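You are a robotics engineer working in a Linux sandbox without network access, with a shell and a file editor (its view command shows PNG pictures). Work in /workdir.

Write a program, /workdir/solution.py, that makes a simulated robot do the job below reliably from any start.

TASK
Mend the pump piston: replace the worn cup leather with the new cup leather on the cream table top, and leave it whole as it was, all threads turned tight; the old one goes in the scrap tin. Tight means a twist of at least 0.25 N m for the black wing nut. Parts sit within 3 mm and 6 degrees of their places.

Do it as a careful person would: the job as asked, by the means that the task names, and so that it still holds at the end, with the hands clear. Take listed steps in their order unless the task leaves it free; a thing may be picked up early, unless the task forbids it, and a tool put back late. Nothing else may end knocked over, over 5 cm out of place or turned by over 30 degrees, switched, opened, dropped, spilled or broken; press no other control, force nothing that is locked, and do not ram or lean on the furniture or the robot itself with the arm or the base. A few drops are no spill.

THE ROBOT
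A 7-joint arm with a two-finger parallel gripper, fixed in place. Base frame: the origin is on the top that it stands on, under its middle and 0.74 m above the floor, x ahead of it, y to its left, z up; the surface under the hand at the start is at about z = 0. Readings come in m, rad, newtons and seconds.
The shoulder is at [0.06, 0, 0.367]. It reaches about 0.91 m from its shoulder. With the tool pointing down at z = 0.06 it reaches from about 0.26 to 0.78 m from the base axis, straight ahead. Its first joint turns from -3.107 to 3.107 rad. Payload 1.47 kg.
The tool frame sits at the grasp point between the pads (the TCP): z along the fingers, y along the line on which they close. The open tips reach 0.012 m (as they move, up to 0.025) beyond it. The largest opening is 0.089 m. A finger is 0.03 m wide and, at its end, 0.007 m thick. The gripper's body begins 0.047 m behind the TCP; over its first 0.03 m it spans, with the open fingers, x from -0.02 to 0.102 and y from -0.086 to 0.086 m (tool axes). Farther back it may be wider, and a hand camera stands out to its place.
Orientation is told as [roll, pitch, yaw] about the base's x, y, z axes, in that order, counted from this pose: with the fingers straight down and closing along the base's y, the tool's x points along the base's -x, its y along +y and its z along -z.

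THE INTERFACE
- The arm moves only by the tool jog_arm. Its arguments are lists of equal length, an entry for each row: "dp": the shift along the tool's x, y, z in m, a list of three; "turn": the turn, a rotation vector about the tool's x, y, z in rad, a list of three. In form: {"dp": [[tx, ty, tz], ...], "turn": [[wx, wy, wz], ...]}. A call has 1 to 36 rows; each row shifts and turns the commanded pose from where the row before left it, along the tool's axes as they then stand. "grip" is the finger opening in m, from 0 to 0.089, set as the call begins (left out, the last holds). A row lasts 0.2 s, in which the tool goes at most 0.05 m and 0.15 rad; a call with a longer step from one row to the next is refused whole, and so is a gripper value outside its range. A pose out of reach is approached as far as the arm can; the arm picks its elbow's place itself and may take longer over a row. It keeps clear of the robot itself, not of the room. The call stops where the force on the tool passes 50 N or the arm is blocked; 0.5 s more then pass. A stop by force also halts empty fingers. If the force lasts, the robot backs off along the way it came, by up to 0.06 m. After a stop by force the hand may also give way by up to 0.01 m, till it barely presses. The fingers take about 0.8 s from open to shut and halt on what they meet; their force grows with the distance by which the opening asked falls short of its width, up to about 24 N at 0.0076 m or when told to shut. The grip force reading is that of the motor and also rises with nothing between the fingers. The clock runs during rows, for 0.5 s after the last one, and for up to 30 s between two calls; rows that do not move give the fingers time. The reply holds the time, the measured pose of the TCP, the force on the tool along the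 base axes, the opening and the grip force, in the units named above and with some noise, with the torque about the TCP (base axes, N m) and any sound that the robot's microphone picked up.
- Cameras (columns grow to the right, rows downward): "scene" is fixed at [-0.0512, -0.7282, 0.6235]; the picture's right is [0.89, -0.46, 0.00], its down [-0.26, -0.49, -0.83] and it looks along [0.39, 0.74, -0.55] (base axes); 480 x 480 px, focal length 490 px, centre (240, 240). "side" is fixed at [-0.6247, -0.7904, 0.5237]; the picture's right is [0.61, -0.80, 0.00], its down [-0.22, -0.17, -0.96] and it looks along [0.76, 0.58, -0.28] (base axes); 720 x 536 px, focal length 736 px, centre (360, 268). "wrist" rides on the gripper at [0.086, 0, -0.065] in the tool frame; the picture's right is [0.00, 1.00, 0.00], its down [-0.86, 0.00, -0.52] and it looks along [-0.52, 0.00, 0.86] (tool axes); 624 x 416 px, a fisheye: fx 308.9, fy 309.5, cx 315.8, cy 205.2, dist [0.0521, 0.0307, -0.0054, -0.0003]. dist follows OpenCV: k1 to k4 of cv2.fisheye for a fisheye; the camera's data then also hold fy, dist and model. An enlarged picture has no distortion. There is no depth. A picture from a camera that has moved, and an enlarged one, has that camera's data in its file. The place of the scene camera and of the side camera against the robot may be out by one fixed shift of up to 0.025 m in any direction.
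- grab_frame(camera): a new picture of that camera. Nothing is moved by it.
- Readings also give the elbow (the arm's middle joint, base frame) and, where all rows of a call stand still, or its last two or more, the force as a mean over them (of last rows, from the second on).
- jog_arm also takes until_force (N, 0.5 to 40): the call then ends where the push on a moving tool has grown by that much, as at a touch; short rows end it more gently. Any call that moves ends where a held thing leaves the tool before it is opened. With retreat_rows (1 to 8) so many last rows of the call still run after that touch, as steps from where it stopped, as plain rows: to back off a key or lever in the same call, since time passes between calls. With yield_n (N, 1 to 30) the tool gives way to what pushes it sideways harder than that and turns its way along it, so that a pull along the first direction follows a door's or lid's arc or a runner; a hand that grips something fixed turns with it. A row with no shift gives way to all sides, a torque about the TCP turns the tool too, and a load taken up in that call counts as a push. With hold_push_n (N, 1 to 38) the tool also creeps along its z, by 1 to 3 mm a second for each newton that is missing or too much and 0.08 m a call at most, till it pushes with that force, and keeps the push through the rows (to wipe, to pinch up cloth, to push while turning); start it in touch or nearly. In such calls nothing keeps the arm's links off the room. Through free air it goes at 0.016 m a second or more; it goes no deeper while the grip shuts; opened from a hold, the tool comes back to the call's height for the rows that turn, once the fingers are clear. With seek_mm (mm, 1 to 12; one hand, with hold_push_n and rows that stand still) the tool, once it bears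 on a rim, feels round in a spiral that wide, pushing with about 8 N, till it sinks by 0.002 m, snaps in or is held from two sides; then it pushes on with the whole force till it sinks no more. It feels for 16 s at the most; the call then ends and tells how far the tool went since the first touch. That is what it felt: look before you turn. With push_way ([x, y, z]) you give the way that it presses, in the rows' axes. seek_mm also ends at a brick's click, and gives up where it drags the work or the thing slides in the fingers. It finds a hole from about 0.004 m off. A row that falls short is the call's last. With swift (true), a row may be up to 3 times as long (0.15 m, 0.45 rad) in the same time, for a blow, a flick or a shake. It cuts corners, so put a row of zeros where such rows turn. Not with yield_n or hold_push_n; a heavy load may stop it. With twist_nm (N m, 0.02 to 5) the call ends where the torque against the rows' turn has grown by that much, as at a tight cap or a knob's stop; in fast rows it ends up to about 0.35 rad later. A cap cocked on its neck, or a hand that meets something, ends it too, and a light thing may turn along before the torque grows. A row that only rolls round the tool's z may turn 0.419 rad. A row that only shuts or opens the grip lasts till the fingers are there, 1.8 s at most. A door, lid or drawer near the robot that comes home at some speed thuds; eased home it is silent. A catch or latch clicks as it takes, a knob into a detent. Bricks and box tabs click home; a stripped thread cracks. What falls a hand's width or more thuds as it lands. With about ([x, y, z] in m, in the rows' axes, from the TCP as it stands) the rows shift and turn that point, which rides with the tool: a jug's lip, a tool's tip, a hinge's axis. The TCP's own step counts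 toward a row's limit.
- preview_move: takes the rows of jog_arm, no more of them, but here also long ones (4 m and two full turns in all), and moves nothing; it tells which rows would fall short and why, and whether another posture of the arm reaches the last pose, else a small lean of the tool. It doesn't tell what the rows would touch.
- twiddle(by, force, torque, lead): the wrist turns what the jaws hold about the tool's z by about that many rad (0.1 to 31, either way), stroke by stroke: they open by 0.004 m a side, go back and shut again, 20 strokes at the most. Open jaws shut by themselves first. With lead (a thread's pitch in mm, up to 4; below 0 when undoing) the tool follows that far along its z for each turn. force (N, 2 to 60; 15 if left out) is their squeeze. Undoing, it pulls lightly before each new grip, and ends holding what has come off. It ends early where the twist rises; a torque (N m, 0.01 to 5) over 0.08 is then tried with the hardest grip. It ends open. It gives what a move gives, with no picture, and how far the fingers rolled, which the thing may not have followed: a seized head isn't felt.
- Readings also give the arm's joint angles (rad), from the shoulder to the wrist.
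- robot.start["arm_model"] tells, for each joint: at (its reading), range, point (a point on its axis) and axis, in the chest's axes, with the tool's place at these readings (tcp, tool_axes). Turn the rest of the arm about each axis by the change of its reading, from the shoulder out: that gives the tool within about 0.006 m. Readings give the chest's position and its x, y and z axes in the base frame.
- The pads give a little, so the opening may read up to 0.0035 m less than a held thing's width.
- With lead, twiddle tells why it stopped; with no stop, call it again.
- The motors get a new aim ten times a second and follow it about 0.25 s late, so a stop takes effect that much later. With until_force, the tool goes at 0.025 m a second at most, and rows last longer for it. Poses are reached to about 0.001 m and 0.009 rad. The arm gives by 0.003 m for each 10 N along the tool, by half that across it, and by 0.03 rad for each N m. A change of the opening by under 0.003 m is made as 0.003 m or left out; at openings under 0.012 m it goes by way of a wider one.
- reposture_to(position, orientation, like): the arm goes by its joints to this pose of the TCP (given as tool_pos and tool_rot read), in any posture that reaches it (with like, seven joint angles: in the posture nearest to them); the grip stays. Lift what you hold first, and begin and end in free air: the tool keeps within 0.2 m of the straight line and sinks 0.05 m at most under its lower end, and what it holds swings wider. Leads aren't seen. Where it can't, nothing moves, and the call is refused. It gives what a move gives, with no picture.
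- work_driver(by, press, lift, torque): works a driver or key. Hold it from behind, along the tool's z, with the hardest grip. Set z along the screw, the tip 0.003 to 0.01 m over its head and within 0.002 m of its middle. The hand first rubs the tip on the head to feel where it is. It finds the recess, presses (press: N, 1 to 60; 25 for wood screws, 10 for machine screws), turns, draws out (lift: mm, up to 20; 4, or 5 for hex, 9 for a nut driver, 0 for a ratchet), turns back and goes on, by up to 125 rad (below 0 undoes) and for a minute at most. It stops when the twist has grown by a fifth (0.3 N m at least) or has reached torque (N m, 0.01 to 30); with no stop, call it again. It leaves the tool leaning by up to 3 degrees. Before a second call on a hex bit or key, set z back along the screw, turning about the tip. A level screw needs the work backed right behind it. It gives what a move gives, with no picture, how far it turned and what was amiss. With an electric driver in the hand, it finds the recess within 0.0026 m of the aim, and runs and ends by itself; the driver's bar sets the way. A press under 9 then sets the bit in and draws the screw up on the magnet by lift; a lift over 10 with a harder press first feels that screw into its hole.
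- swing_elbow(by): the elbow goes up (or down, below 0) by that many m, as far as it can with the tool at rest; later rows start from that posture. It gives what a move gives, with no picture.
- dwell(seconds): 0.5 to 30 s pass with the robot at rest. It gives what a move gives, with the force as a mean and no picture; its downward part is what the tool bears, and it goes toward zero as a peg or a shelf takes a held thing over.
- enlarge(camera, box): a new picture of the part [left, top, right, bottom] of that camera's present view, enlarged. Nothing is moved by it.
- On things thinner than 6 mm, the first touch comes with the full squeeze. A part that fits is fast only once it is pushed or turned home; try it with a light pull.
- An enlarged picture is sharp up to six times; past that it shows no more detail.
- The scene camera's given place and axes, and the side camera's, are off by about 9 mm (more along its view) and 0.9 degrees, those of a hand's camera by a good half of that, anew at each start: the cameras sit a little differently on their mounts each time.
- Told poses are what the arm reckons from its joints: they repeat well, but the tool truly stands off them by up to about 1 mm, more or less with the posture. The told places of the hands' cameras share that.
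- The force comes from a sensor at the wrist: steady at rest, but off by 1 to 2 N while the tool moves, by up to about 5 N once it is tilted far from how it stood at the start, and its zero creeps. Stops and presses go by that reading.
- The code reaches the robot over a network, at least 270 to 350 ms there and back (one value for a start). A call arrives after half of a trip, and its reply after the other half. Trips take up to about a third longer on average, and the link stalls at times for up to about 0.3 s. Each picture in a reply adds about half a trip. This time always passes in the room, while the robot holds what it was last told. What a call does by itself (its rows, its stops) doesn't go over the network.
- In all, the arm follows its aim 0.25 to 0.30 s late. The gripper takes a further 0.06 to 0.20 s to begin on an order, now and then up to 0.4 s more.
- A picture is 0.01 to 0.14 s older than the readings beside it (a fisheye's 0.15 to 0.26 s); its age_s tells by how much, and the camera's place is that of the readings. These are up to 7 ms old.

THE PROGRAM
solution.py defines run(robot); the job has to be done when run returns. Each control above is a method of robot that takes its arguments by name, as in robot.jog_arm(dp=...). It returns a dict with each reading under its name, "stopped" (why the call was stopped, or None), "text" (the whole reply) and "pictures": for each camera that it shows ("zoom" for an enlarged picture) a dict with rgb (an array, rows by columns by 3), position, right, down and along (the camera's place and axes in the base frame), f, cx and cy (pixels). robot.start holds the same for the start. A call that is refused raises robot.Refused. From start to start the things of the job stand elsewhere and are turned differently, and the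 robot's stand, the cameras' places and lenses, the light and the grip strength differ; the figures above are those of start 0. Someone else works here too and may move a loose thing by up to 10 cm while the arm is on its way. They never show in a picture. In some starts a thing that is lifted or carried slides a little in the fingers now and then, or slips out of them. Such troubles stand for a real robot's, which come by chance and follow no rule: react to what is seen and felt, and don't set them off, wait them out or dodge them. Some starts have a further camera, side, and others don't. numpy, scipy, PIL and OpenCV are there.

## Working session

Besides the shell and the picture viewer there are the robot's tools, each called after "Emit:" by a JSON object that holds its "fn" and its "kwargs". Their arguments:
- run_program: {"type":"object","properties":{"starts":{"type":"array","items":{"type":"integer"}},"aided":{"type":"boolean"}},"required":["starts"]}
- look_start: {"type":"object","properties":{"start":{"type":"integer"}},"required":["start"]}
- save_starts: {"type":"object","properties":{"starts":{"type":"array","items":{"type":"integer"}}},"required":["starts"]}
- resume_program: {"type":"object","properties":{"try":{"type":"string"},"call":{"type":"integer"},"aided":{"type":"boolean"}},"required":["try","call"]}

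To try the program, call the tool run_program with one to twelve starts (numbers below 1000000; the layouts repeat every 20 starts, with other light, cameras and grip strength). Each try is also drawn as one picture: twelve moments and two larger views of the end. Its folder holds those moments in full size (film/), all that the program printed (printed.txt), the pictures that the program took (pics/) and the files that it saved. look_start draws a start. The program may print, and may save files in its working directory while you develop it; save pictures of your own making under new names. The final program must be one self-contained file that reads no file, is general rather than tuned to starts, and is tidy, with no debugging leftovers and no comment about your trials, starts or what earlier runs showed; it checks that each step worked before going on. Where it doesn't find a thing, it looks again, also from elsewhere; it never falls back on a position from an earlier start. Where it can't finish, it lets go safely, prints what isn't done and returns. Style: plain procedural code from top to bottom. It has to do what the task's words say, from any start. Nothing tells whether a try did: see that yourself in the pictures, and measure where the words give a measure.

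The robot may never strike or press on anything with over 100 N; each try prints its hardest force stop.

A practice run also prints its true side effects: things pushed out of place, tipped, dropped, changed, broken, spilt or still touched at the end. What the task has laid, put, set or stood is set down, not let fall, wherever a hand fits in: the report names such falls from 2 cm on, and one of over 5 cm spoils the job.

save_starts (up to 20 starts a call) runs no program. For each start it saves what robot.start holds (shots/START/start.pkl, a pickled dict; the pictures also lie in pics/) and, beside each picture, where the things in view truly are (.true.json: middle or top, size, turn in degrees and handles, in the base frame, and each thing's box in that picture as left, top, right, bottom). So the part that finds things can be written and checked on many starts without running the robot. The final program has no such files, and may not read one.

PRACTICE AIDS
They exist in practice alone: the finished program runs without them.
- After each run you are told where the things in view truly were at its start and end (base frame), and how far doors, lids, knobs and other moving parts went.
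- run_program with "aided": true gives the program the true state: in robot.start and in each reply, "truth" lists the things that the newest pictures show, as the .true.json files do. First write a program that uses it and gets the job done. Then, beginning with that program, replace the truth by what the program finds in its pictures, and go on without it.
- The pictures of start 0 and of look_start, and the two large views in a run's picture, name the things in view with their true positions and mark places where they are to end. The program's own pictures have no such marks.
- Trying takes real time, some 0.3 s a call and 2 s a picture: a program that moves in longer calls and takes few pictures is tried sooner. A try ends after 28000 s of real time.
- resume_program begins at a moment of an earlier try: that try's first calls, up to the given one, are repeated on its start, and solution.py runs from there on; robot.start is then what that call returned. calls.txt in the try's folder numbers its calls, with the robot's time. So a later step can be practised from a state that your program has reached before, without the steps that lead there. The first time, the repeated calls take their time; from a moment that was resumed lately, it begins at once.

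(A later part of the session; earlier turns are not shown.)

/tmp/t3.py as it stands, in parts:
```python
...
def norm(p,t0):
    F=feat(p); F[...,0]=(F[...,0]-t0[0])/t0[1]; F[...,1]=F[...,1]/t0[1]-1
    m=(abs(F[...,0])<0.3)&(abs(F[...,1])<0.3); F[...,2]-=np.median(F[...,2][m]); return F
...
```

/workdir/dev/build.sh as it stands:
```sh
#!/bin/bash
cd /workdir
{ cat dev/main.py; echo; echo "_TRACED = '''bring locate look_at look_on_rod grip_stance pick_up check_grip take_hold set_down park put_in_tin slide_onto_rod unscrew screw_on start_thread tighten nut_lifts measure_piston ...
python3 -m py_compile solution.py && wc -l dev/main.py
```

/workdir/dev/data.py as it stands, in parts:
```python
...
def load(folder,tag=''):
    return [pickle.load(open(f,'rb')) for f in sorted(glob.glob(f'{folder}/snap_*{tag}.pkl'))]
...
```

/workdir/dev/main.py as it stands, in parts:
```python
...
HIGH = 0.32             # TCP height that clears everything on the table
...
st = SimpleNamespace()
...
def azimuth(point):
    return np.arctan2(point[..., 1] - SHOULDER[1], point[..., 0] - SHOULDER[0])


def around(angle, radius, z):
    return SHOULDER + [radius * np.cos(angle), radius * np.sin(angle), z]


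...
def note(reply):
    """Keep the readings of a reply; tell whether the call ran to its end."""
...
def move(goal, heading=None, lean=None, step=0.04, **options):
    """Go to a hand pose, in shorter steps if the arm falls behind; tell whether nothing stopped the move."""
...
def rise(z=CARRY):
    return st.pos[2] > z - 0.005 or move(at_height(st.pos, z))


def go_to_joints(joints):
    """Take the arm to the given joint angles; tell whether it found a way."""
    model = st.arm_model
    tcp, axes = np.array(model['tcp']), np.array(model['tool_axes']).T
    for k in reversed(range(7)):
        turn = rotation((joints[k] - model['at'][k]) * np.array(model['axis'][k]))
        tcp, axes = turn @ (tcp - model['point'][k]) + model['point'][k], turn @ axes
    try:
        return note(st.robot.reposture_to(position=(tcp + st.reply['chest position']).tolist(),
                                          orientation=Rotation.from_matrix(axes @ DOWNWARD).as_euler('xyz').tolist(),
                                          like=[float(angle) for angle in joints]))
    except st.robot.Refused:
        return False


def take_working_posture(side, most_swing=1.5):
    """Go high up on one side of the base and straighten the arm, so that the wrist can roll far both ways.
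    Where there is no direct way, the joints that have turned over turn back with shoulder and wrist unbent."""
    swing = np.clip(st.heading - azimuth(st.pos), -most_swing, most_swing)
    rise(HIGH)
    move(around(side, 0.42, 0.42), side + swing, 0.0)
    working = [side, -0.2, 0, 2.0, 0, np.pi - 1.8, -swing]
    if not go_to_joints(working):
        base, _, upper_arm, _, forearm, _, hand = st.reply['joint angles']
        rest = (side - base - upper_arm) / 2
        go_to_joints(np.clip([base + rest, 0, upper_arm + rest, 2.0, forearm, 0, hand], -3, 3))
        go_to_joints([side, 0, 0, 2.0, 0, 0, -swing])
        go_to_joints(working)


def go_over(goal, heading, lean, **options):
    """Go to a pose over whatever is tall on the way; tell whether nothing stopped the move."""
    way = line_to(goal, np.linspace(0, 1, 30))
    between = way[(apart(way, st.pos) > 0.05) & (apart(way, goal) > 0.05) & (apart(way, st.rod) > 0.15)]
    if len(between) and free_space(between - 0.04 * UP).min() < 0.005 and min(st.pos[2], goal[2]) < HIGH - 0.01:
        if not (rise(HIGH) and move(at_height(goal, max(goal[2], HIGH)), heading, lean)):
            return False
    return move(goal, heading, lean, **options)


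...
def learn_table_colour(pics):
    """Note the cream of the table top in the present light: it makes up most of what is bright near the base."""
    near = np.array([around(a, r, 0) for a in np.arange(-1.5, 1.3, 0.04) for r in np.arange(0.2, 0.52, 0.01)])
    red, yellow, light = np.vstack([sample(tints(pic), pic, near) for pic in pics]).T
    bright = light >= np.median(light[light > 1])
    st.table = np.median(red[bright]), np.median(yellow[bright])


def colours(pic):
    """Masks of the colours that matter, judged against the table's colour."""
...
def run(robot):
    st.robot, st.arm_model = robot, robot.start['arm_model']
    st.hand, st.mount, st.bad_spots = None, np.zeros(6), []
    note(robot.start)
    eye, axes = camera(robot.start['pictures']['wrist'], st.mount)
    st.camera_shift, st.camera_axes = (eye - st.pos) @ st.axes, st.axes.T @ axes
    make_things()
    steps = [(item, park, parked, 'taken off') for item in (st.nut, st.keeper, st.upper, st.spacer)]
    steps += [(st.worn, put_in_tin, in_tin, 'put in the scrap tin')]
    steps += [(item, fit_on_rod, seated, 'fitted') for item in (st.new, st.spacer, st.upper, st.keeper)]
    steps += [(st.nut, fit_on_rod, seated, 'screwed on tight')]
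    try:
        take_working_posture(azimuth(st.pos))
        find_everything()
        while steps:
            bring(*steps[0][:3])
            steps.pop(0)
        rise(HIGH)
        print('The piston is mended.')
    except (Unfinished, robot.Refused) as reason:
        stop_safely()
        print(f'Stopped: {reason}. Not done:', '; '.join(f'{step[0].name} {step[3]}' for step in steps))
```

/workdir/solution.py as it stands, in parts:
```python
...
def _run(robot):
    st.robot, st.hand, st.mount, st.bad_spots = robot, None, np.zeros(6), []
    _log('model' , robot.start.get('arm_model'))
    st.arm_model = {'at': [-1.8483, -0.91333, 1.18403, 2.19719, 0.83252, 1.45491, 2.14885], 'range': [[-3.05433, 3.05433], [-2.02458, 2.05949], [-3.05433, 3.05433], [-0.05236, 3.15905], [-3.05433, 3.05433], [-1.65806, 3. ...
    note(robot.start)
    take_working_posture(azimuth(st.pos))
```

```bash
cd /workdir && cat > dev/fk.py <<'EOF'
import pickle,glob,numpy as np
from scipy.spatial.transform import Rotation
model=pickle.load(open(sorted(glob.glob('/workdir/shots/*/start.pkl'))[0],'rb'))['arm_model']
def fk(q):
    tcp, axes = np.array(model['tcp']), np.array(model['tool_axes']).T
    for k in reversed(range(7)):
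        turn = Rotation.from_rotvec((q[k] - model['at'][k]) * np.array(model['axis'][k])).as_matrix()
        tcp, axes = turn @ (tcp - model['point'][k]) + model['point'][k], turn @ axes
    return tcp+[0,0,0.367],axes
def stats(a,b):
    a,b=np.array(a,float),np.array(b,float)
    P=np.array([fk(a+t*(b-a))[0] for t in np.linspace(0,1,21)])
    d=P[-1]-P[0]; t=np.clip((P-P[0])@d/max(d@d,1e-9),0,1)
    return round(min(P[0,2],P[-1,2])-P[:,2].min(),3), round(np.linalg.norm(P-P[0]-t[:,None]*d,axis=1).max(),3), round(abs(a-b).max(),1)
EOF
python3 - <<'EOF'
import sys,re,glob; sys.path.insert(0,'/workdir/dev')
from fk import *
print('refused')
print(stats([1.3, 0.3, -2.3, 2.0, 0.2, 1.4, -0.4],[-0.85, -0.2, 0.0, 2.0, 0.0, 1.34, -0.15]))
print(stats([1.2, -0.0, -2.1, 2.0, 0.0, -0.0, -0.2],[-0.85, -0.2, 0.0, 2.0, 0.0, 1.34, -0.15]))
print(stats([1.5, 0.7, -1.4, 1.4, -2.5, -1.6, 2.6],[0.7, -0.2, 0.0, 2.0, 0.0, 1.34, 0.0]))
print(stats([1.3, 0.3, -2.3, 2.0, 0.2, 1.4, -0.4],[-0.85, 0.07, 0.0, 1.7, 0.0, 1.38, 0]))
out=[]
for f in sorted(glob.glob('/workdir/runs/0[123]*_start*/log.txt')):
    last=None
    for l in open(f):
        m=re.search(r'#\d+ \S+ (\d+) (.*?)\[.* q \[(.*?)\]',l)
        if m:
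            q=[float(x) for x in m.group(3).split(',')]
            if m.group(1)=='0' and 'by' not in m.group(2) and last: out.append((stats(last,q),f[-22:-8],last,q))
            last=q
print(len(out))
for o in sorted(out,reverse=True)[:14]: print(o)
print()
for o in sorted(out,key=lambda o:-o[0][1])[:6]: print(o)
print()
for o in sorted(out,key=lambda o:-abs(o[2][2]-o[3][2]))[:12]: print(o)
print()
for o in sorted(out,key=lambda o:-abs(o[3][2]))[:12]: print(o)
EOF
```

```text
refused
(np.float64(0.085), np.float64(0.086), np.float64(2.3))
(np.float64(0.0), np.float64(0.068), np.float64(2.1))
(np.float64(0.017), np.float64(0.319), np.float64(2.9))
(np.float64(0.056), np.float64(0.061), np.float64(2.3))
230
((np.float64(0.157), np.float64(0.226), np.float64(2.6)), 's/029_start265', [2.1, 1.7, -2.6, 1.8, 1.4, 2.6, -1.1], [1.3, -0.2, -0.0, 2.0, -0.0, 1.4, -0.0])
((np.float64(0.141), np.float64(0.147), np.float64(2.1)), 's/029_start275', [-2.7, 0.9, 2.1, 1.9, -0.8, 1.7, 0.7], [-1.2, -0.2, -0.0, 2.0, -0.0, 1.4, 0.0])
((np.float64(0.125), np.float64(0.128), np.float64(2.1)), 's/022_start174', [-1.2, 0.6, 2.1, 2.0, -0.5, 1.5, -0.2], [0.5, -0.2, 0.0, 2.0, 0.0, 1.4, -0.6])
((np.float64(0.125), np.float64(0.128), np.float64(2.1)), 's/021_start134', [-1.2, 0.6, 2.1, 2.0, -0.5, 1.5, -0.1], [0.5, -0.2, 0.0, 2.0, 0.0, 1.4, -0.6])
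((np.float64(0.115), np.float64(0.116), np.float64(2.1)), 's/028_start254', [-1.3, 0.5, 2.1, 2.0, -0.4, 1.4, -0.3], [0.5, -0.2, 0.0, 2.0, 0.0, 1.4, -0.6])
((np.float64(0.115), np.float64(0.115), np.float64(2.1)), 's/026_start203', [-2.5, 0.5, 2.1, 2.0, -0.4, 1.4, -1.2], [-0.6, -0.2, -0.0, 2.0, -0.0, 1.4, -1.5])
((np.float64(0.109), np.float64(0.113), np.float64(2.0)), 's/028_start249', [-1.7, 0.6, 2.0, 2.0, -0.6, 1.5, 0.5], [0.0, -0.2, -0.0, 2.0, 0.0, 1.4, -0.0])
((np.float64(0.109), np.float64(0.113), np.float64(2.0)), 's/021_start139', [1.7, 0.6, -2.0, 2.0, 0.6, 1.5, 1.0], [-0.0, -0.2, 0.0, 2.0, 0.0, 1.4, 1.5])
((np.float64(0.108), np.float64(0.109), np.float64(2.1)), 's/028_start250', [1.0, 0.5, -2.1, 2.0, 0.4, 1.5, 0.7], [-0.8, -0.2, -0.0, 2.0, -0.0, 1.3, 1.0])
((np.float64(0.107), np.float64(0.109), np.float64(2.1)), 's/027_start233', [-1.9, 0.5, 2.1, 2.0, -0.5, 1.5, -1.1], [-0.1, -0.2, -0.0, 2.0, -0.0, 1.4, -1.5])
((np.float64(0.103), np.float64(0.112), np.float64(2.1)), 's/025_start203', [-2.0, 0.6, 2.1, 2.0, -0.5, 1.5, -1.1], [-0.3, 0.1, 0.0, 1.7, -0.0, 1.4, 0.0])
((np.float64(0.102), np.float64(0.102), np.float64(2.2)), 's/029_start267', [-0.7, 0.4, 2.2, 2.0, -0.3, 1.4, 0.4], [1.3, -0.2, 0.0, 2.0, 0.0, 1.4, 0.1])
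((np.float64(0.102), np.float64(0.102), np.float64(2.2)), 's/029_start265', [-1.1, 0.4, 2.2, 2.0, -0.3, 1.4, 0.3], [0.9, -0.2, 0.0, 2.0, 0.0, 1.4, -0.0])
((np.float64(0.102), np.float64(0.102), np.float64(2.2)), 's/023_start179', [1.2, 0.4, -2.2, 2.0, 0.3, 1.4, -1.2], [-0.8, -0.2, -0.0, 2.0, -0.0, 1.4, -0.9])

((np.float64(0.0), np.float64(0.337), np.float64(3.1)), 's/021_start136', [-0.7, 0.7, -1.5, 1.4, -2.4, -1.7, 2.5], [-1.5, -0.2, -0.1, 2.0, -0.0, 1.4, 0.0])
((np.float64(0.0), np.float64(0.336), np.float64(3.1)), 's/021_start137', [-1.4, 0.7, 1.5, 1.4, 2.4, -1.7, -2.5], [-0.5, -0.2, -0.0, 2.0, -0.0, 1.4, 0.0])
((np.float64(0.0), np.float64(0.332), np.float64(3.1)), 's/021_start133', [0.3, 0.7, -1.5, 1.4, -2.4, -1.7, 2.5], [-0.5, -0.2, -0.0, 2.0, -0.0, 1.4, 0.0])
((np.float64(0.0), np.float64(0.332), np.float64(3.1)), 's/021_start133', [0.3, 0.7, -1.5, 1.4, -2.4, -1.7, 2.5], [-0.5, -0.2, -0.0, 2.0, -0.0, 1.4, 0.0])
((np.float64(0.0), np.float64(0.332), np.float64(3.1)), 's/021_start140', [-0.2, 0.7, -1.5, 1.4, -2.4, -1.7, 2.5], [-0.9, -0.2, -0.1, 2.0, -0.0, 1.4, 0.0])
((np.float64(0.0), np.float64(0.332), np.float64(3.1)), 's/021_start140', [-0.2, 0.7, -1.5, 1.4, -2.4, -1.7, 2.5], [-0.9, -0.2, -0.1, 2.0, -0.0, 1.4, 0.0])

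((np.float64(0.157), np.float64(0.226), np.float64(2.6)), 's/029_start265', [2.1, 1.7, -2.6, 1.8, 1.4, 2.6, -1.1], [1.3, -0.2, -0.0, 2.0, -0.0, 1.4, -0.0])
((np.float64(0.102), np.float64(0.102), np.float64(2.2)), 's/022_start160', [-2.0, 0.4, 2.2, 2.0, -0.3, 1.4, -1.2], [-0.0, -0.2, 0.0, 2.0, 0.0, 1.4, -1.5])
((np.float64(0.102), np.float64(0.102), np.float64(2.2)), 's/023_start179', [1.2, 0.4, -2.2, 2.0, 0.3, 1.4, -1.2], [-0.8, -0.2, -0.0, 2.0, -0.0, 1.4, -0.9])
((np.float64(0.102), np.float64(0.102), np.float64(2.2)), 's/029_start265', [-1.1, 0.4, 2.2, 2.0, -0.3, 1.4, 0.3], [0.9, -0.2, 0.0, 2.0, 0.0, 1.4, -0.0])
((np.float64(0.102), np.float64(0.102), np.float64(2.2)), 's/029_start267', [-0.7, 0.4, 2.2, 2.0, -0.3, 1.4, 0.4], [1.3, -0.2, 0.0, 2.0, 0.0, 1.4, 0.1])
((np.float64(0.125), np.float64(0.128), np.float64(2.1)), 's/021_start134', [-1.2, 0.6, 2.1, 2.0, -0.5, 1.5, -0.1], [0.5, -0.2, 0.0, 2.0, 0.0, 1.4, -0.6])
((np.float64(0.125), np.float64(0.128), np.float64(2.1)), 's/022_start174', [-1.2, 0.6, 2.1, 2.0, -0.5, 1.5, -0.2], [0.5, -0.2, 0.0, 2.0, 0.0, 1.4, -0.6])
((np.float64(0.103), np.float64(0.112), np.float64(2.1)), 's/025_start203', [-2.0, 0.6, 2.1, 2.0, -0.5, 1.5, -1.1], [-0.3, 0.1, 0.0, 1.7, -0.0, 1.4, 0.0])
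((np.float64(0.115), np.float64(0.115), np.float64(2.1)), 's/026_start203', [-2.5, 0.5, 2.1, 2.0, -0.4, 1.4, -1.2], [-0.6, -0.2, -0.0, 2.0, -0.0, 1.4, -1.5])
((np.float64(0.107), np.float64(0.109), np.float64(2.1)), 's/027_start233', [-1.9, 0.5, 2.1, 2.0, -0.5, 1.5, -1.1], [-0.1, -0.2, -0.0, 2.0, -0.0, 1.4, -1.5])
((np.float64(0.075), np.float64(0.075), np.float64(2.1)), 's/028_start246', [-2.4, 0.4, 2.1, 2.0, -0.4, 1.4, -1.2], [-0.5, 0.1, 0.0, 1.7, -0.0, 1.4, -0.0])
((np.float64(0.099), np.float64(0.1), np.float64(2.1)), 's/028_start247', [-0.8, 0.4, 2.2, 2.0, -0.3, 1.4, 0.4], [1.3, -0.2, 0.1, 2.0, 0.0, 1.4, 0.1])

((np.float64(0.0), np.float64(0.048), np.float64(1.4)), 's/032_start262', [1.3, 0.3, -2.3, 2.0, 0.2, 1.4, -0.4], [1.2, 0.0, -2.1, 2.0, 0.3, 0.0, -0.4])
((np.float64(0.0), np.float64(0.001), np.float64(0.3)), 's/032_start262', [1.2, 0.0, -2.1, 2.0, 0.3, 0.0, -0.4], [1.2, -0.0, -2.1, 2.0, 0.0, -0.0, -0.2])
((np.float64(0.033), np.float64(0.052), np.float64(1.6)), 's/031_start265', [1.5, 0.7, -1.4, 1.4, -2.5, -1.6, 2.6], [1.6, -0.0, -0.9, 2.0, -2.5, 0.0, 2.6])
((np.float64(0.0), np.float64(0.046), np.float64(2.6)), 's/031_start265', [1.6, -0.0, -0.9, 2.0, -2.5, 0.0, 2.6], [1.6, 0.0, -0.8, 2.0, 0.0, 0.0, 0.0])
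((np.float64(0.0), np.float64(0.0), np.float64(0.0)), 's/023_start179', [-0.0, -0.6, -0.7, 2.5, -0.4, 1.2, 0.3], [-0.0, -0.6, -0.7, 2.5, -0.4, 1.2, 0.3])
((np.float64(0.0), np.float64(0.0), np.float64(0.1)), 'ns/012_start60', [-1.5, -0.2, 0.1, 2.0, 0.0, 1.4, 1.5], [-1.5, -0.2, 0.1, 2.0, 0.0, 1.3, 1.5])
((np.float64(0.0), np.float64(0.001), np.float64(0.2)), 's/013_start107', [0.5, -0.2, 0.2, 2.0, 0.0, 1.4, -1.5], [0.7, -0.2, 0.1, 2.0, 0.0, 1.4, -1.5])
((np.float64(0.0), np.float64(0.0), np.float64(0.0)), 's/013_start112', [-1.3, -0.2, -0.1, 2.0, -0.0, 1.4, 1.5], [-1.3, -0.2, -0.1, 2.0, -0.0, 1.4, 1.5])
((np.float64(0.0), np.float64(0.0), np.float64(0.0)), 'ns/017_start74', [-0.5, -0.2, 0.1, 2.0, 0.0, 1.4, -0.0], [-0.5, -0.2, 0.1, 2.0, 0.0, 1.4, -0.0])
((np.float64(0.0), np.float64(0.0), np.float64(0.1)), 'ns/020_start77', [-0.5, -0.2, -0.1, 2.0, -0.0, 1.3, 0.0], [-0.5, -0.2, -0.1, 2.0, -0.0, 1.4, 0.0])
((np.float64(0.0), np.float64(0.0), np.float64(0.1)), 's/021_start133', [-0.6, -0.2, -0.2, 2.0, -0.0, 1.4, 1.5], [-0.7, -0.2, -0.1, 2.0, -0.0, 1.4, 1.5])
((np.float64(0.0), np.float64(0.0), np.float64(0.0)), 's/021_start133', [-1.2, -0.2, -0.1, 2.0, -0.0, 1.4, 0.0], [-1.2, -0.2, -0.1, 2.0, -0.0, 1.4, 0.0])
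```

```bash
cd /workdir && python3 - <<'EOF'
p='dev/main.py'; s=open(p).read()
old=s[s.index("def take_working_posture"):s.index("def go_over(")]
new='''def take_working_posture(side, most_swing=1.5):
    """Go high up on one side of the base and straighten the arm, so that the wrist can roll far both ways.
    Where there is no direct way, the wrist turns back while it is unbent and the shoulder while it reaches out."""
    swing = np.clip(st.heading - azimuth(st.pos), -most_swing, most_swing)
    working = [side, -0.2, 0, 2.0, 0, np.pi - 1.8, -swing]
    rise(HIGH)
    move(around(side, 0.42, 0.42), side + swing, 0.0)
    if go_to_joints(working):
        return
    base, _, upper_arm, _, forearm, _, hand = st.reply['joint angles']
    if abs(forearm) > np.pi / 2:
        ahead = (side - base - upper_arm) / 2
        go_to_joints(np.clip([base + ahead, 0, upper_arm + ahead, 2.0, forearm, 0, hand], -3, 3))
        go_to_joints([side, 0, 0, 2.0, 0, 0, -swing])
    move(around(side, 0.62, 0.42), side + swing, 0.0)
    go_to_joints(working)


'''
s=s.replace(old,new)
s=s.replace("model = st.arm_model","model = st.robot.start['arm_model']")
s=s.replace("""    st.robot, st.arm_model = robot, robot.start['arm_model']
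    st.hand, st.mount, st.bad_spots = None, np.zeros(6), []
""","""    st.robot, st.hand, st.mount, st.bad_spots = robot, None, np.zeros(6), []
""")
open(p,'w').write(s)
EOF
dev/build.sh; cat >> solution.py <<'EOF'

def _run(robot):
    st.robot, st.hand, st.mount, st.bad_spots = robot, None, np.zeros(6), []
    note(robot.start)
    take_working_posture(azimuth(st.pos))
EOF
```

```text
1135 dev/main.py
```

Emit:
{"fn": "resume_program", "kwargs": {"try": "029_start265", "call": 179}}

```text
start 265: the program ran to its end; ended at 383 s after 6 calls; force stops 0; side effects: gal leather new is still touched; picture: runs/033_start265/film.png
truly, at the start (base frame, m): valve cage middle [0.34, 0.35, 0.028], turned -90.0 degrees; cup leather middle [0.245, 0.155, 0.008], turned -36.0 degrees; brass spacer middle [0.34, 0.35, 0.057], turned -90.0 degrees; cup leather middle [0.34, 0.35, 0.077], turned -90.0 degrees; iron keeper middle [0.34, 0.35, 0.086], turned -90.0 degrees; black wing nut middle [0.34, 0.35, 0.108], turned -90.0 degrees; worn cup leather middle [0.34, 0.35, 0.048], turned -90.0 degrees; scrap tin top [0.332, 0.659, 0.004], turned -92.0 degrees; pump barrel middle [0.64, -0.05, 0.13], turned -90.0 degrees; tallow pot middle [0.34, -0.08, 0.031], turned -90.0 degrees; pump piston leaflet middle [0.552, 0.405, 0.133], turned -102.0 degrees
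truly, at the end (base frame, m): valve cage middle [0.34, 0.35, 0.028], turned -90.0 degrees; cup leather middle [0.382, 0.271, 0.392], turned -36.0 degrees; brass spacer middle [0.11, 0.406, 0.013], turned 32.0 degrees; cup leather middle [0.381, 0.136, 0.008], turned -47.0 degrees; iron keeper middle [0.244, 0.474, 0.012], turned 18.0 degrees; black wing nut middle [0.196, 0.3, 0.01], turned -136.0 degrees; worn cup leather middle [0.332, 0.659, 0.012], turned -28.0 degrees; scrap tin top [0.331, 0.659, 0.004], turned -92.0 degrees; pump piston leaflet middle [0.552, 0.405, 0.133], turned -102.0 degrees
t 382.8
```

Emit:
{"fn": "resume_program", "kwargs": {"try": "029_start262", "call": 244}}

```text
start 262: the program ran to its end; ended at 519 s after 4 calls; force stops 1, the hardest at 102 N; side effects: gal keeper is still touched; picture: runs/034_start262/film.png
truly, at the start (base frame, m): valve cage middle [0.134, -0.276, 0.028], turned -135.0 degrees; cup leather middle [0.229, -0.119, 0.008], turned 87.0 degrees; brass spacer middle [0.134, -0.276, 0.057], turned -135.0 degrees; cup leather middle [0.134, -0.276, 0.077], turned -135.0 degrees; iron keeper middle [0.134, -0.276, 0.086], turned -135.0 degrees; black wing nut middle [0.134, -0.276, 0.108], turned -135.0 degrees; worn cup leather middle [0.134, -0.276, 0.048], turned -135.0 degrees; scrap tin top [0.328, 0.055, 0.004], turned -131.0 degrees; pump piston leaflet middle [0.309, -0.44, 0.133], turned -134.0 degrees
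truly, at the end (base frame, m): valve cage middle [0.134, -0.276, 0.028], turned -135.0 degrees; cup leather middle [0.134, -0.276, 0.048], turned -41.0 degrees; brass spacer middle [0.134, -0.277, 0.057], turned -129.0 degrees; cup leather middle [0.134, -0.276, 0.078], turned -132.0 degrees; iron keeper middle [0.444, -0.459, 0.392], turned -10.0 degrees; black wing nut middle [0.013, -0.367, 0.01], turned -120.0 degrees; worn cup leather middle [0.329, 0.055, 0.012], turned 20.0 degrees; scrap tin top [0.327, 0.055, 0.004], turned -131.0 degrees; pump piston leaflet middle [0.309, -0.44, 0.133], turned -134.0 degrees
t 518.8
```

Emit:
{"fn": "resume_program", "kwargs": {"try": "022_start160", "call": 202}}

```text
start 160: the program ran to its end; ended at 427 s after 6 calls; force stops 0; side effects: gal leather new is still touched; picture: runs/035_start160/film.png
truly, at the start (base frame, m): valve cage middle [0.34, -0.25, 0.028], turned -90.0 degrees; cup leather middle [0.221, -0.172, 0.008], turned 17.0 degrees; brass spacer middle [0.34, -0.25, 0.057], turned -90.0 degrees; cup leather middle [0.34, -0.25, 0.077], turned -90.0 degrees; iron keeper middle [0.34, -0.25, 0.086], turned -90.0 degrees; black wing nut middle [0.34, -0.25, 0.108], turned -90.0 degrees; worn cup leather middle [0.34, -0.25, 0.048], turned -90.0 degrees; scrap tin top [0.242, 0.02, 0.004], turned -86.0 degrees; pump piston leaflet middle [0.555, -0.252, 0.133], turned -97.0 degrees; scrap tin middle [0.242, 0.02, 0.018], turned -86.0 degrees
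truly, at the end (base frame, m): valve cage middle [0.34, -0.25, 0.028], turned -90.0 degrees; cup leather middle [0.349, -0.305, 0.392], turned 16.0 degrees; brass spacer middle [0.159, -0.439, 0.013], turned -33.0 degrees; cup leather middle [0.376, -0.097, 0.008], turned -11.0 degrees; iron keeper middle [0.195, -0.302, 0.012], turned -21.0 degrees; black wing nut middle [0.285, -0.391, 0.01], turned -83.0 degrees; worn cup leather middle [0.244, 0.02, 0.012], turned 47.0 degrees; scrap tin top [0.242, 0.02, 0.004], turned -86.0 degrees; pump piston leaflet middle [0.555, -0.252, 0.133], turned -97.0 degrees
t 427.1
```

Emit:
{"fn": "resume_program", "kwargs": {"try": "022_start165", "call": 98}}

```text
start 165: the program ran to its end; ended at 219 s after 4 calls; force stops 0; side effects: gal piston nut is still touched; picture: runs/036_start165/film.png
truly, at the start (base frame, m): valve cage middle [0.34, 0.35, 0.028], turned -90.0 degrees; cup leather middle [0.245, 0.155, 0.008], turned -36.0 degrees; brass spacer middle [0.34, 0.35, 0.057], turned -90.0 degrees; cup leather middle [0.34, 0.35, 0.077], turned -90.0 degrees; iron keeper middle [0.34, 0.35, 0.086], turned -90.0 degrees; black wing nut middle [0.34, 0.35, 0.108], turned -90.0 degrees; worn cup leather middle [0.34, 0.35, 0.048], turned -90.0 degrees; scrap tin top [0.332, 0.659, 0.004], turned -92.0 degrees; pump piston leaflet middle [0.552, 0.405, 0.133], turned -102.0 degrees; scrap tin middle [0.332, 0.659, 0.018], turned -92.0 degrees
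truly, at the end (base frame, m): valve cage middle [0.34, 0.35, 0.028], turned -90.0 degrees; cup leather middle [0.245, 0.155, 0.008], turned -36.0 degrees; brass spacer middle [0.34, 0.35, 0.057], turned -90.0 degrees; cup leather middle [0.34, 0.35, 0.078], turned -90.0 degrees; iron keeper middle [0.34, 0.35, 0.086], turned -90.0 degrees; black wing nut middle [0.315, 0.565, 0.402], turned -136.0 degrees; worn cup leather middle [0.34, 0.35, 0.048], turned -90.0 degrees; scrap tin top [0.332, 0.659, 0.004], turned -92.0 degrees; scrap tin middle [0.332, 0.659, 0.018], turned -92.0 degrees; pump piston leaflet middle [0.552, 0.405, 0.133], turned -102.0 degrees
t 218.5
```

```bash
cd /workdir && tail -n 20 runs/03[3-6]*/log.txt
```

```text
==> runs/033_start265/log.txt <==
      #1 370.3 7  [0.3819, 0.2715, 0.419] [0.003, 0.002, -2.45] F [-0.4, -0.4, -0.3] M 0.01 w 0.0496 q [1.5, 0.7, -1.4, 1.4, -2.5, -1.6, 2.6] 
      REFUSED reposture_to {'position': [0.38, 0.27, 0.42], 'orientation': [-0.0, -0.0, -2.44], 'like': [0.7, -0.2, 0.0, 2.0, 0.0, 1.34, 0.0]} it found no way there; nothing moved
      #2 373.7 0  [0.4857, 0.4195, 0.4296] [-0.264, 1.126, -2.728] F [-0.3, -0.3, -0.1] M 0.02 w 0.0496 q [1.6, 0.0, -0.9, 2.0, -2.5, -0.0, 2.7] 
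      #3 377.7 0  [0.5587, 0.4207, 0.5546] [-0.012, 1.145, -2.454] F [-0.4, -0.2, -0.1] M -0.01 w 0.0496 q [1.5, 0.0, -0.8, 2.0, 0.0, -0.0, 0.0] 
      #4 380.6 10  [0.5336, 0.3993, 0.4195] [0.003, -0.002, -2.444] F [-0.2, -0.4, -0.1] M 0.01 w 0.0496 q [1.1, 0.6, -0.7, 1.0, 0.4, 1.6, -0.2] 
      #5 382.8 0  [0.3814, 0.2712, 0.4155] [0.0, 0.002, -2.444] F [-0.3, 0.1, -0.2] M -0.01 w 0.0496 q [0.7, -0.2, -0.0, 2.0, -0.0, 1.3, 0.0] 

==> runs/034_start262/log.txt <==
      #1 516.5 5  [0.337, -0.3162, 0.4199] [0.0, 0.002, 2.44] F [0.0, 0.2, -2.2] M 0.01 w 0.0464 q [1.3, 0.3, -2.3, 2.0, 0.2, 1.4, -0.4] 
      REFUSED reposture_to {'position': [0.34, -0.32, 0.42], 'orientation': [-0.0, -0.0, 2.44], 'like': [-0.85, -0.2, 0.0, 2.0, 0.0, 1.34, -0.15]} it found no way there; nothing moved
      #2 518.8 6  [0.4448, -0.459, 0.4143] [0.017, 0.019, 2.412] F [0.1, 0.0, -3.1] M 0.0 w 0.0464 q [1.7, -0.6, -2.2, 1.2, -0.5, 1.5, 0.1] STOP stopped in row 6: the force on the tool passed its limit at 102 N (the readings are from after the stop); the 
      REFUSED reposture_to {'position': [0.34, -0.32, 0.42], 'orientation': [-0.0, -0.0, 2.44], 'like': [-0.85, -0.2, 0.0, 2.0, 0.0, 1.34, -0.15]} it found no way there; nothing moved

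==> runs/035_start160/log.txt <==
      #1 414.8 7  [0.3479, -0.3058, 0.4194] [-0.001, 0.002, 2.023] F [-0.1, -0.4, -0.6] M 0.0 w 0.0501 q [-1.6, 0.7, 1.5, 1.4, 2.4, -1.6, -2.2] 
      REFUSED reposture_to {'position': [0.35, -0.31, 0.42], 'orientation': [0.0, -0.0, 2.02], 'like': [-0.81, -0.2, 0.0, 2.0, 0.0, 1.34, 0.31]} it found no way there; nothing moved
      #2 418.1 0  [0.4341, -0.4681, 0.433] [-0.37, 1.106, 1.922] F [-0.7, -0.3, 0.4] M -0.01 w 0.0501 q [-1.8, 0.0, 1.0, 2.0, 2.4, -0.0, -2.2] 
      #3 421.9 0  [0.5079, -0.4738, 0.5543] [-0.585, 1.051, 1.677] F [-0.6, 0.4, 0.6] M -0.07 w 0.0501 q [-1.7, 0.0, 0.9, 2.0, 0.0, -0.0, 0.3] 
      #4 425.0 11  [0.4858, -0.45, 0.4203] [0.0, -0.002, 2.026] F [0.3, -0.6, -0.1] M 0.01 w 0.0501 q [-1.2, 0.7, 0.8, 1.0, -0.4, 1.6, 0.5] 
      #5 427.1 0  [0.3489, -0.3051, 0.4151] [0.002, 0.002, 2.026] F [0.1, -0.2, -0.8] M 0.01 w 0.0501 q [-0.8, -0.2, 0.0, 2.0, -0.0, 1.3, 0.3] 

==> runs/036_start165/log.txt <==
      #1 216.0 5  [0.2315, 0.3835, 0.4196] [0.001, -0.003, -1.989] F [-0.6, 0.2, -0.4] M 0.0 w 0.0212 q [-0.9, 0.4, 2.2, 2.0, -0.3, 1.4, 0.3] 
      REFUSED reposture_to {'position': [0.23, 0.38, 0.42], 'orientation': [-0.0, -0.0, -1.99], 'like': [1.15, -0.2, 0.0, 2.0, 0.0, 1.34, -0.0]} it found no way there; nothing moved
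      #2 218.5 6  [0.315, 0.5654, 0.4207] [0.0, 0.002, -1.997] F [-0.7, 0.4, -0.4] M -0.01 w 0.0212 q [-1.5, -0.7, 2.2, 1.0, 0.6, 1.7, -0.3] 
      REFUSED reposture_to {'position': [0.23, 0.38, 0.42], 'orientation': [-0.0, -0.0, -1.99], 'like': [1.15, -0.2, 0.0, 2.0, 0.0, 1.34, -0.0]} it found no way there; nothing moved
```

```bash
cd /workdir && ls runs/034_start262 runs/034_start262/film; cat runs/034_start262/calls.txt | tail -5
```

```text
runs/034_start262:
calls.txt
film
film.png
fits.pkl
log.txt
printed.txt
solution.py

runs/034_start262/film:
00_513s.png
01_513s.png
02_513s.png
03_513s.png
04_513s.png
05_513s.png
06_519s.png
07_519s.png
08_519s.png
09_519s.png
10_519s.png
11_519s.png
242 510.4 s jog_arm
243 512.6 s jog_arm
244 514.5 s jog_arm
245 516.5 s jog_arm
246 518.8 s jog_arm
```

View /workdir/runs/034_start262/film.png

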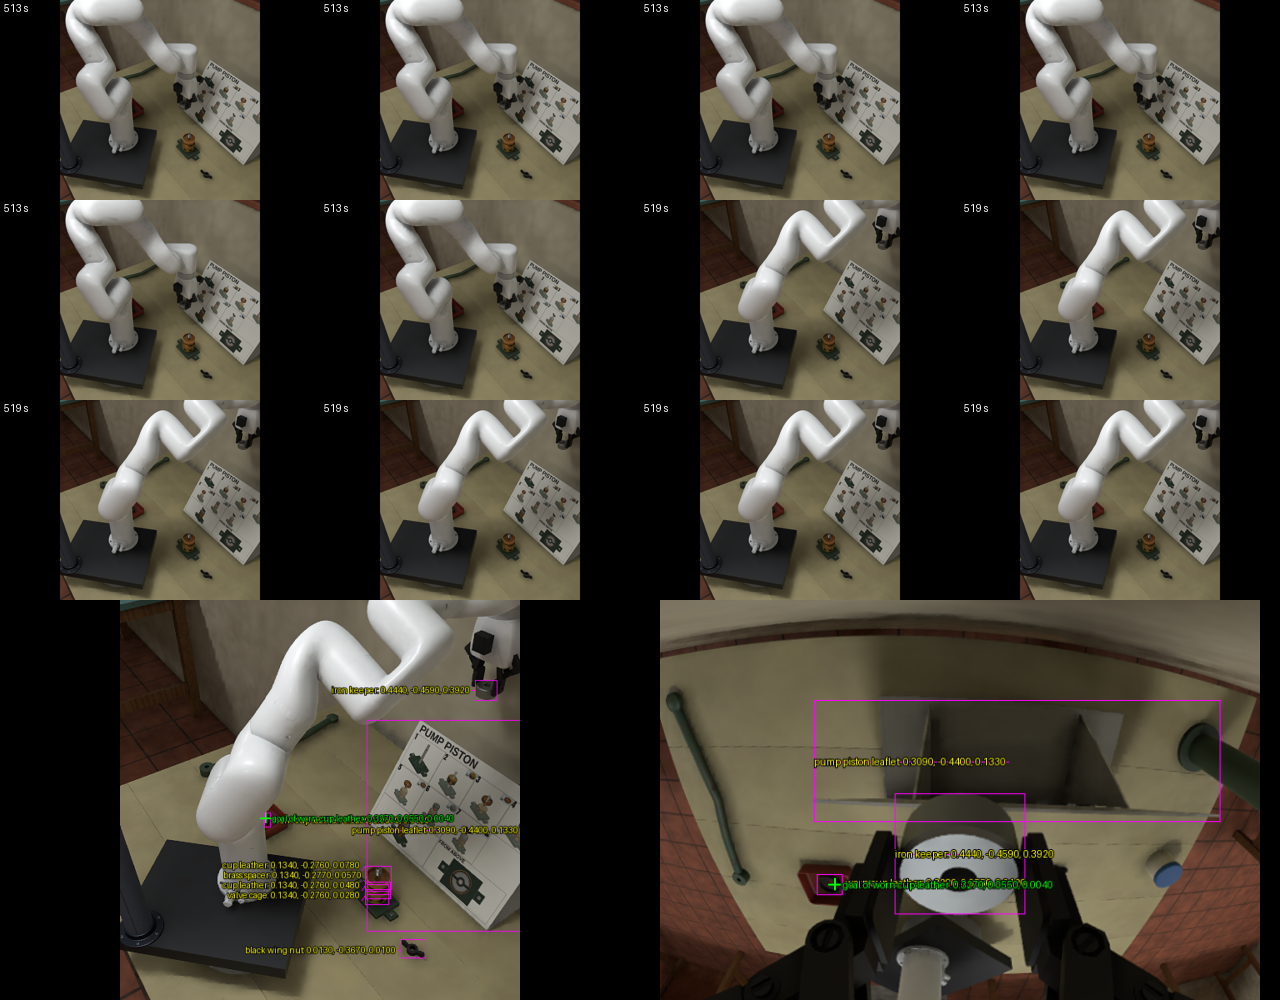

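```bash
cd /workdir
cat > /tmp/t_wall.py <<'EOF'
import sys; sys.path.insert(0,'/workdir/dev')
import numpy as np, pickle, cv2
import main as m
from main import st
S=pickle.load(open('/tmp/S.pkl','rb'))
tiles=[]
for s,k in [(102,1),(161,2),(248,2),(110,2),(176,0),(174,1)]:
    run,pics,T=S[s]
    pics=sorted(pics,key=lambda p:m.azimuth(np.array(p['position'])))
    st.mount=np.zeros(6); m.learn_table_colour(pics)
    M=m.colours(pics[k])
    tiles.append(np.hstack([pics[k]['rgb'][:,:,::-1],(np.dstack([M['solid'],M['table']*0.5,M['tan']])*255).astype(np.uint8)]))
im=np.hstack([np.vstack(tiles[:3]),np.vstack(tiles[3:])])
cv2.imwrite('/tmp/a.png',cv2.resize(im,None,fx=0.75,fy=0.75,interpolation=cv2.INTER_AREA))
EOF
python3 /tmp/t_wall.py
```

```text
(no output)
```

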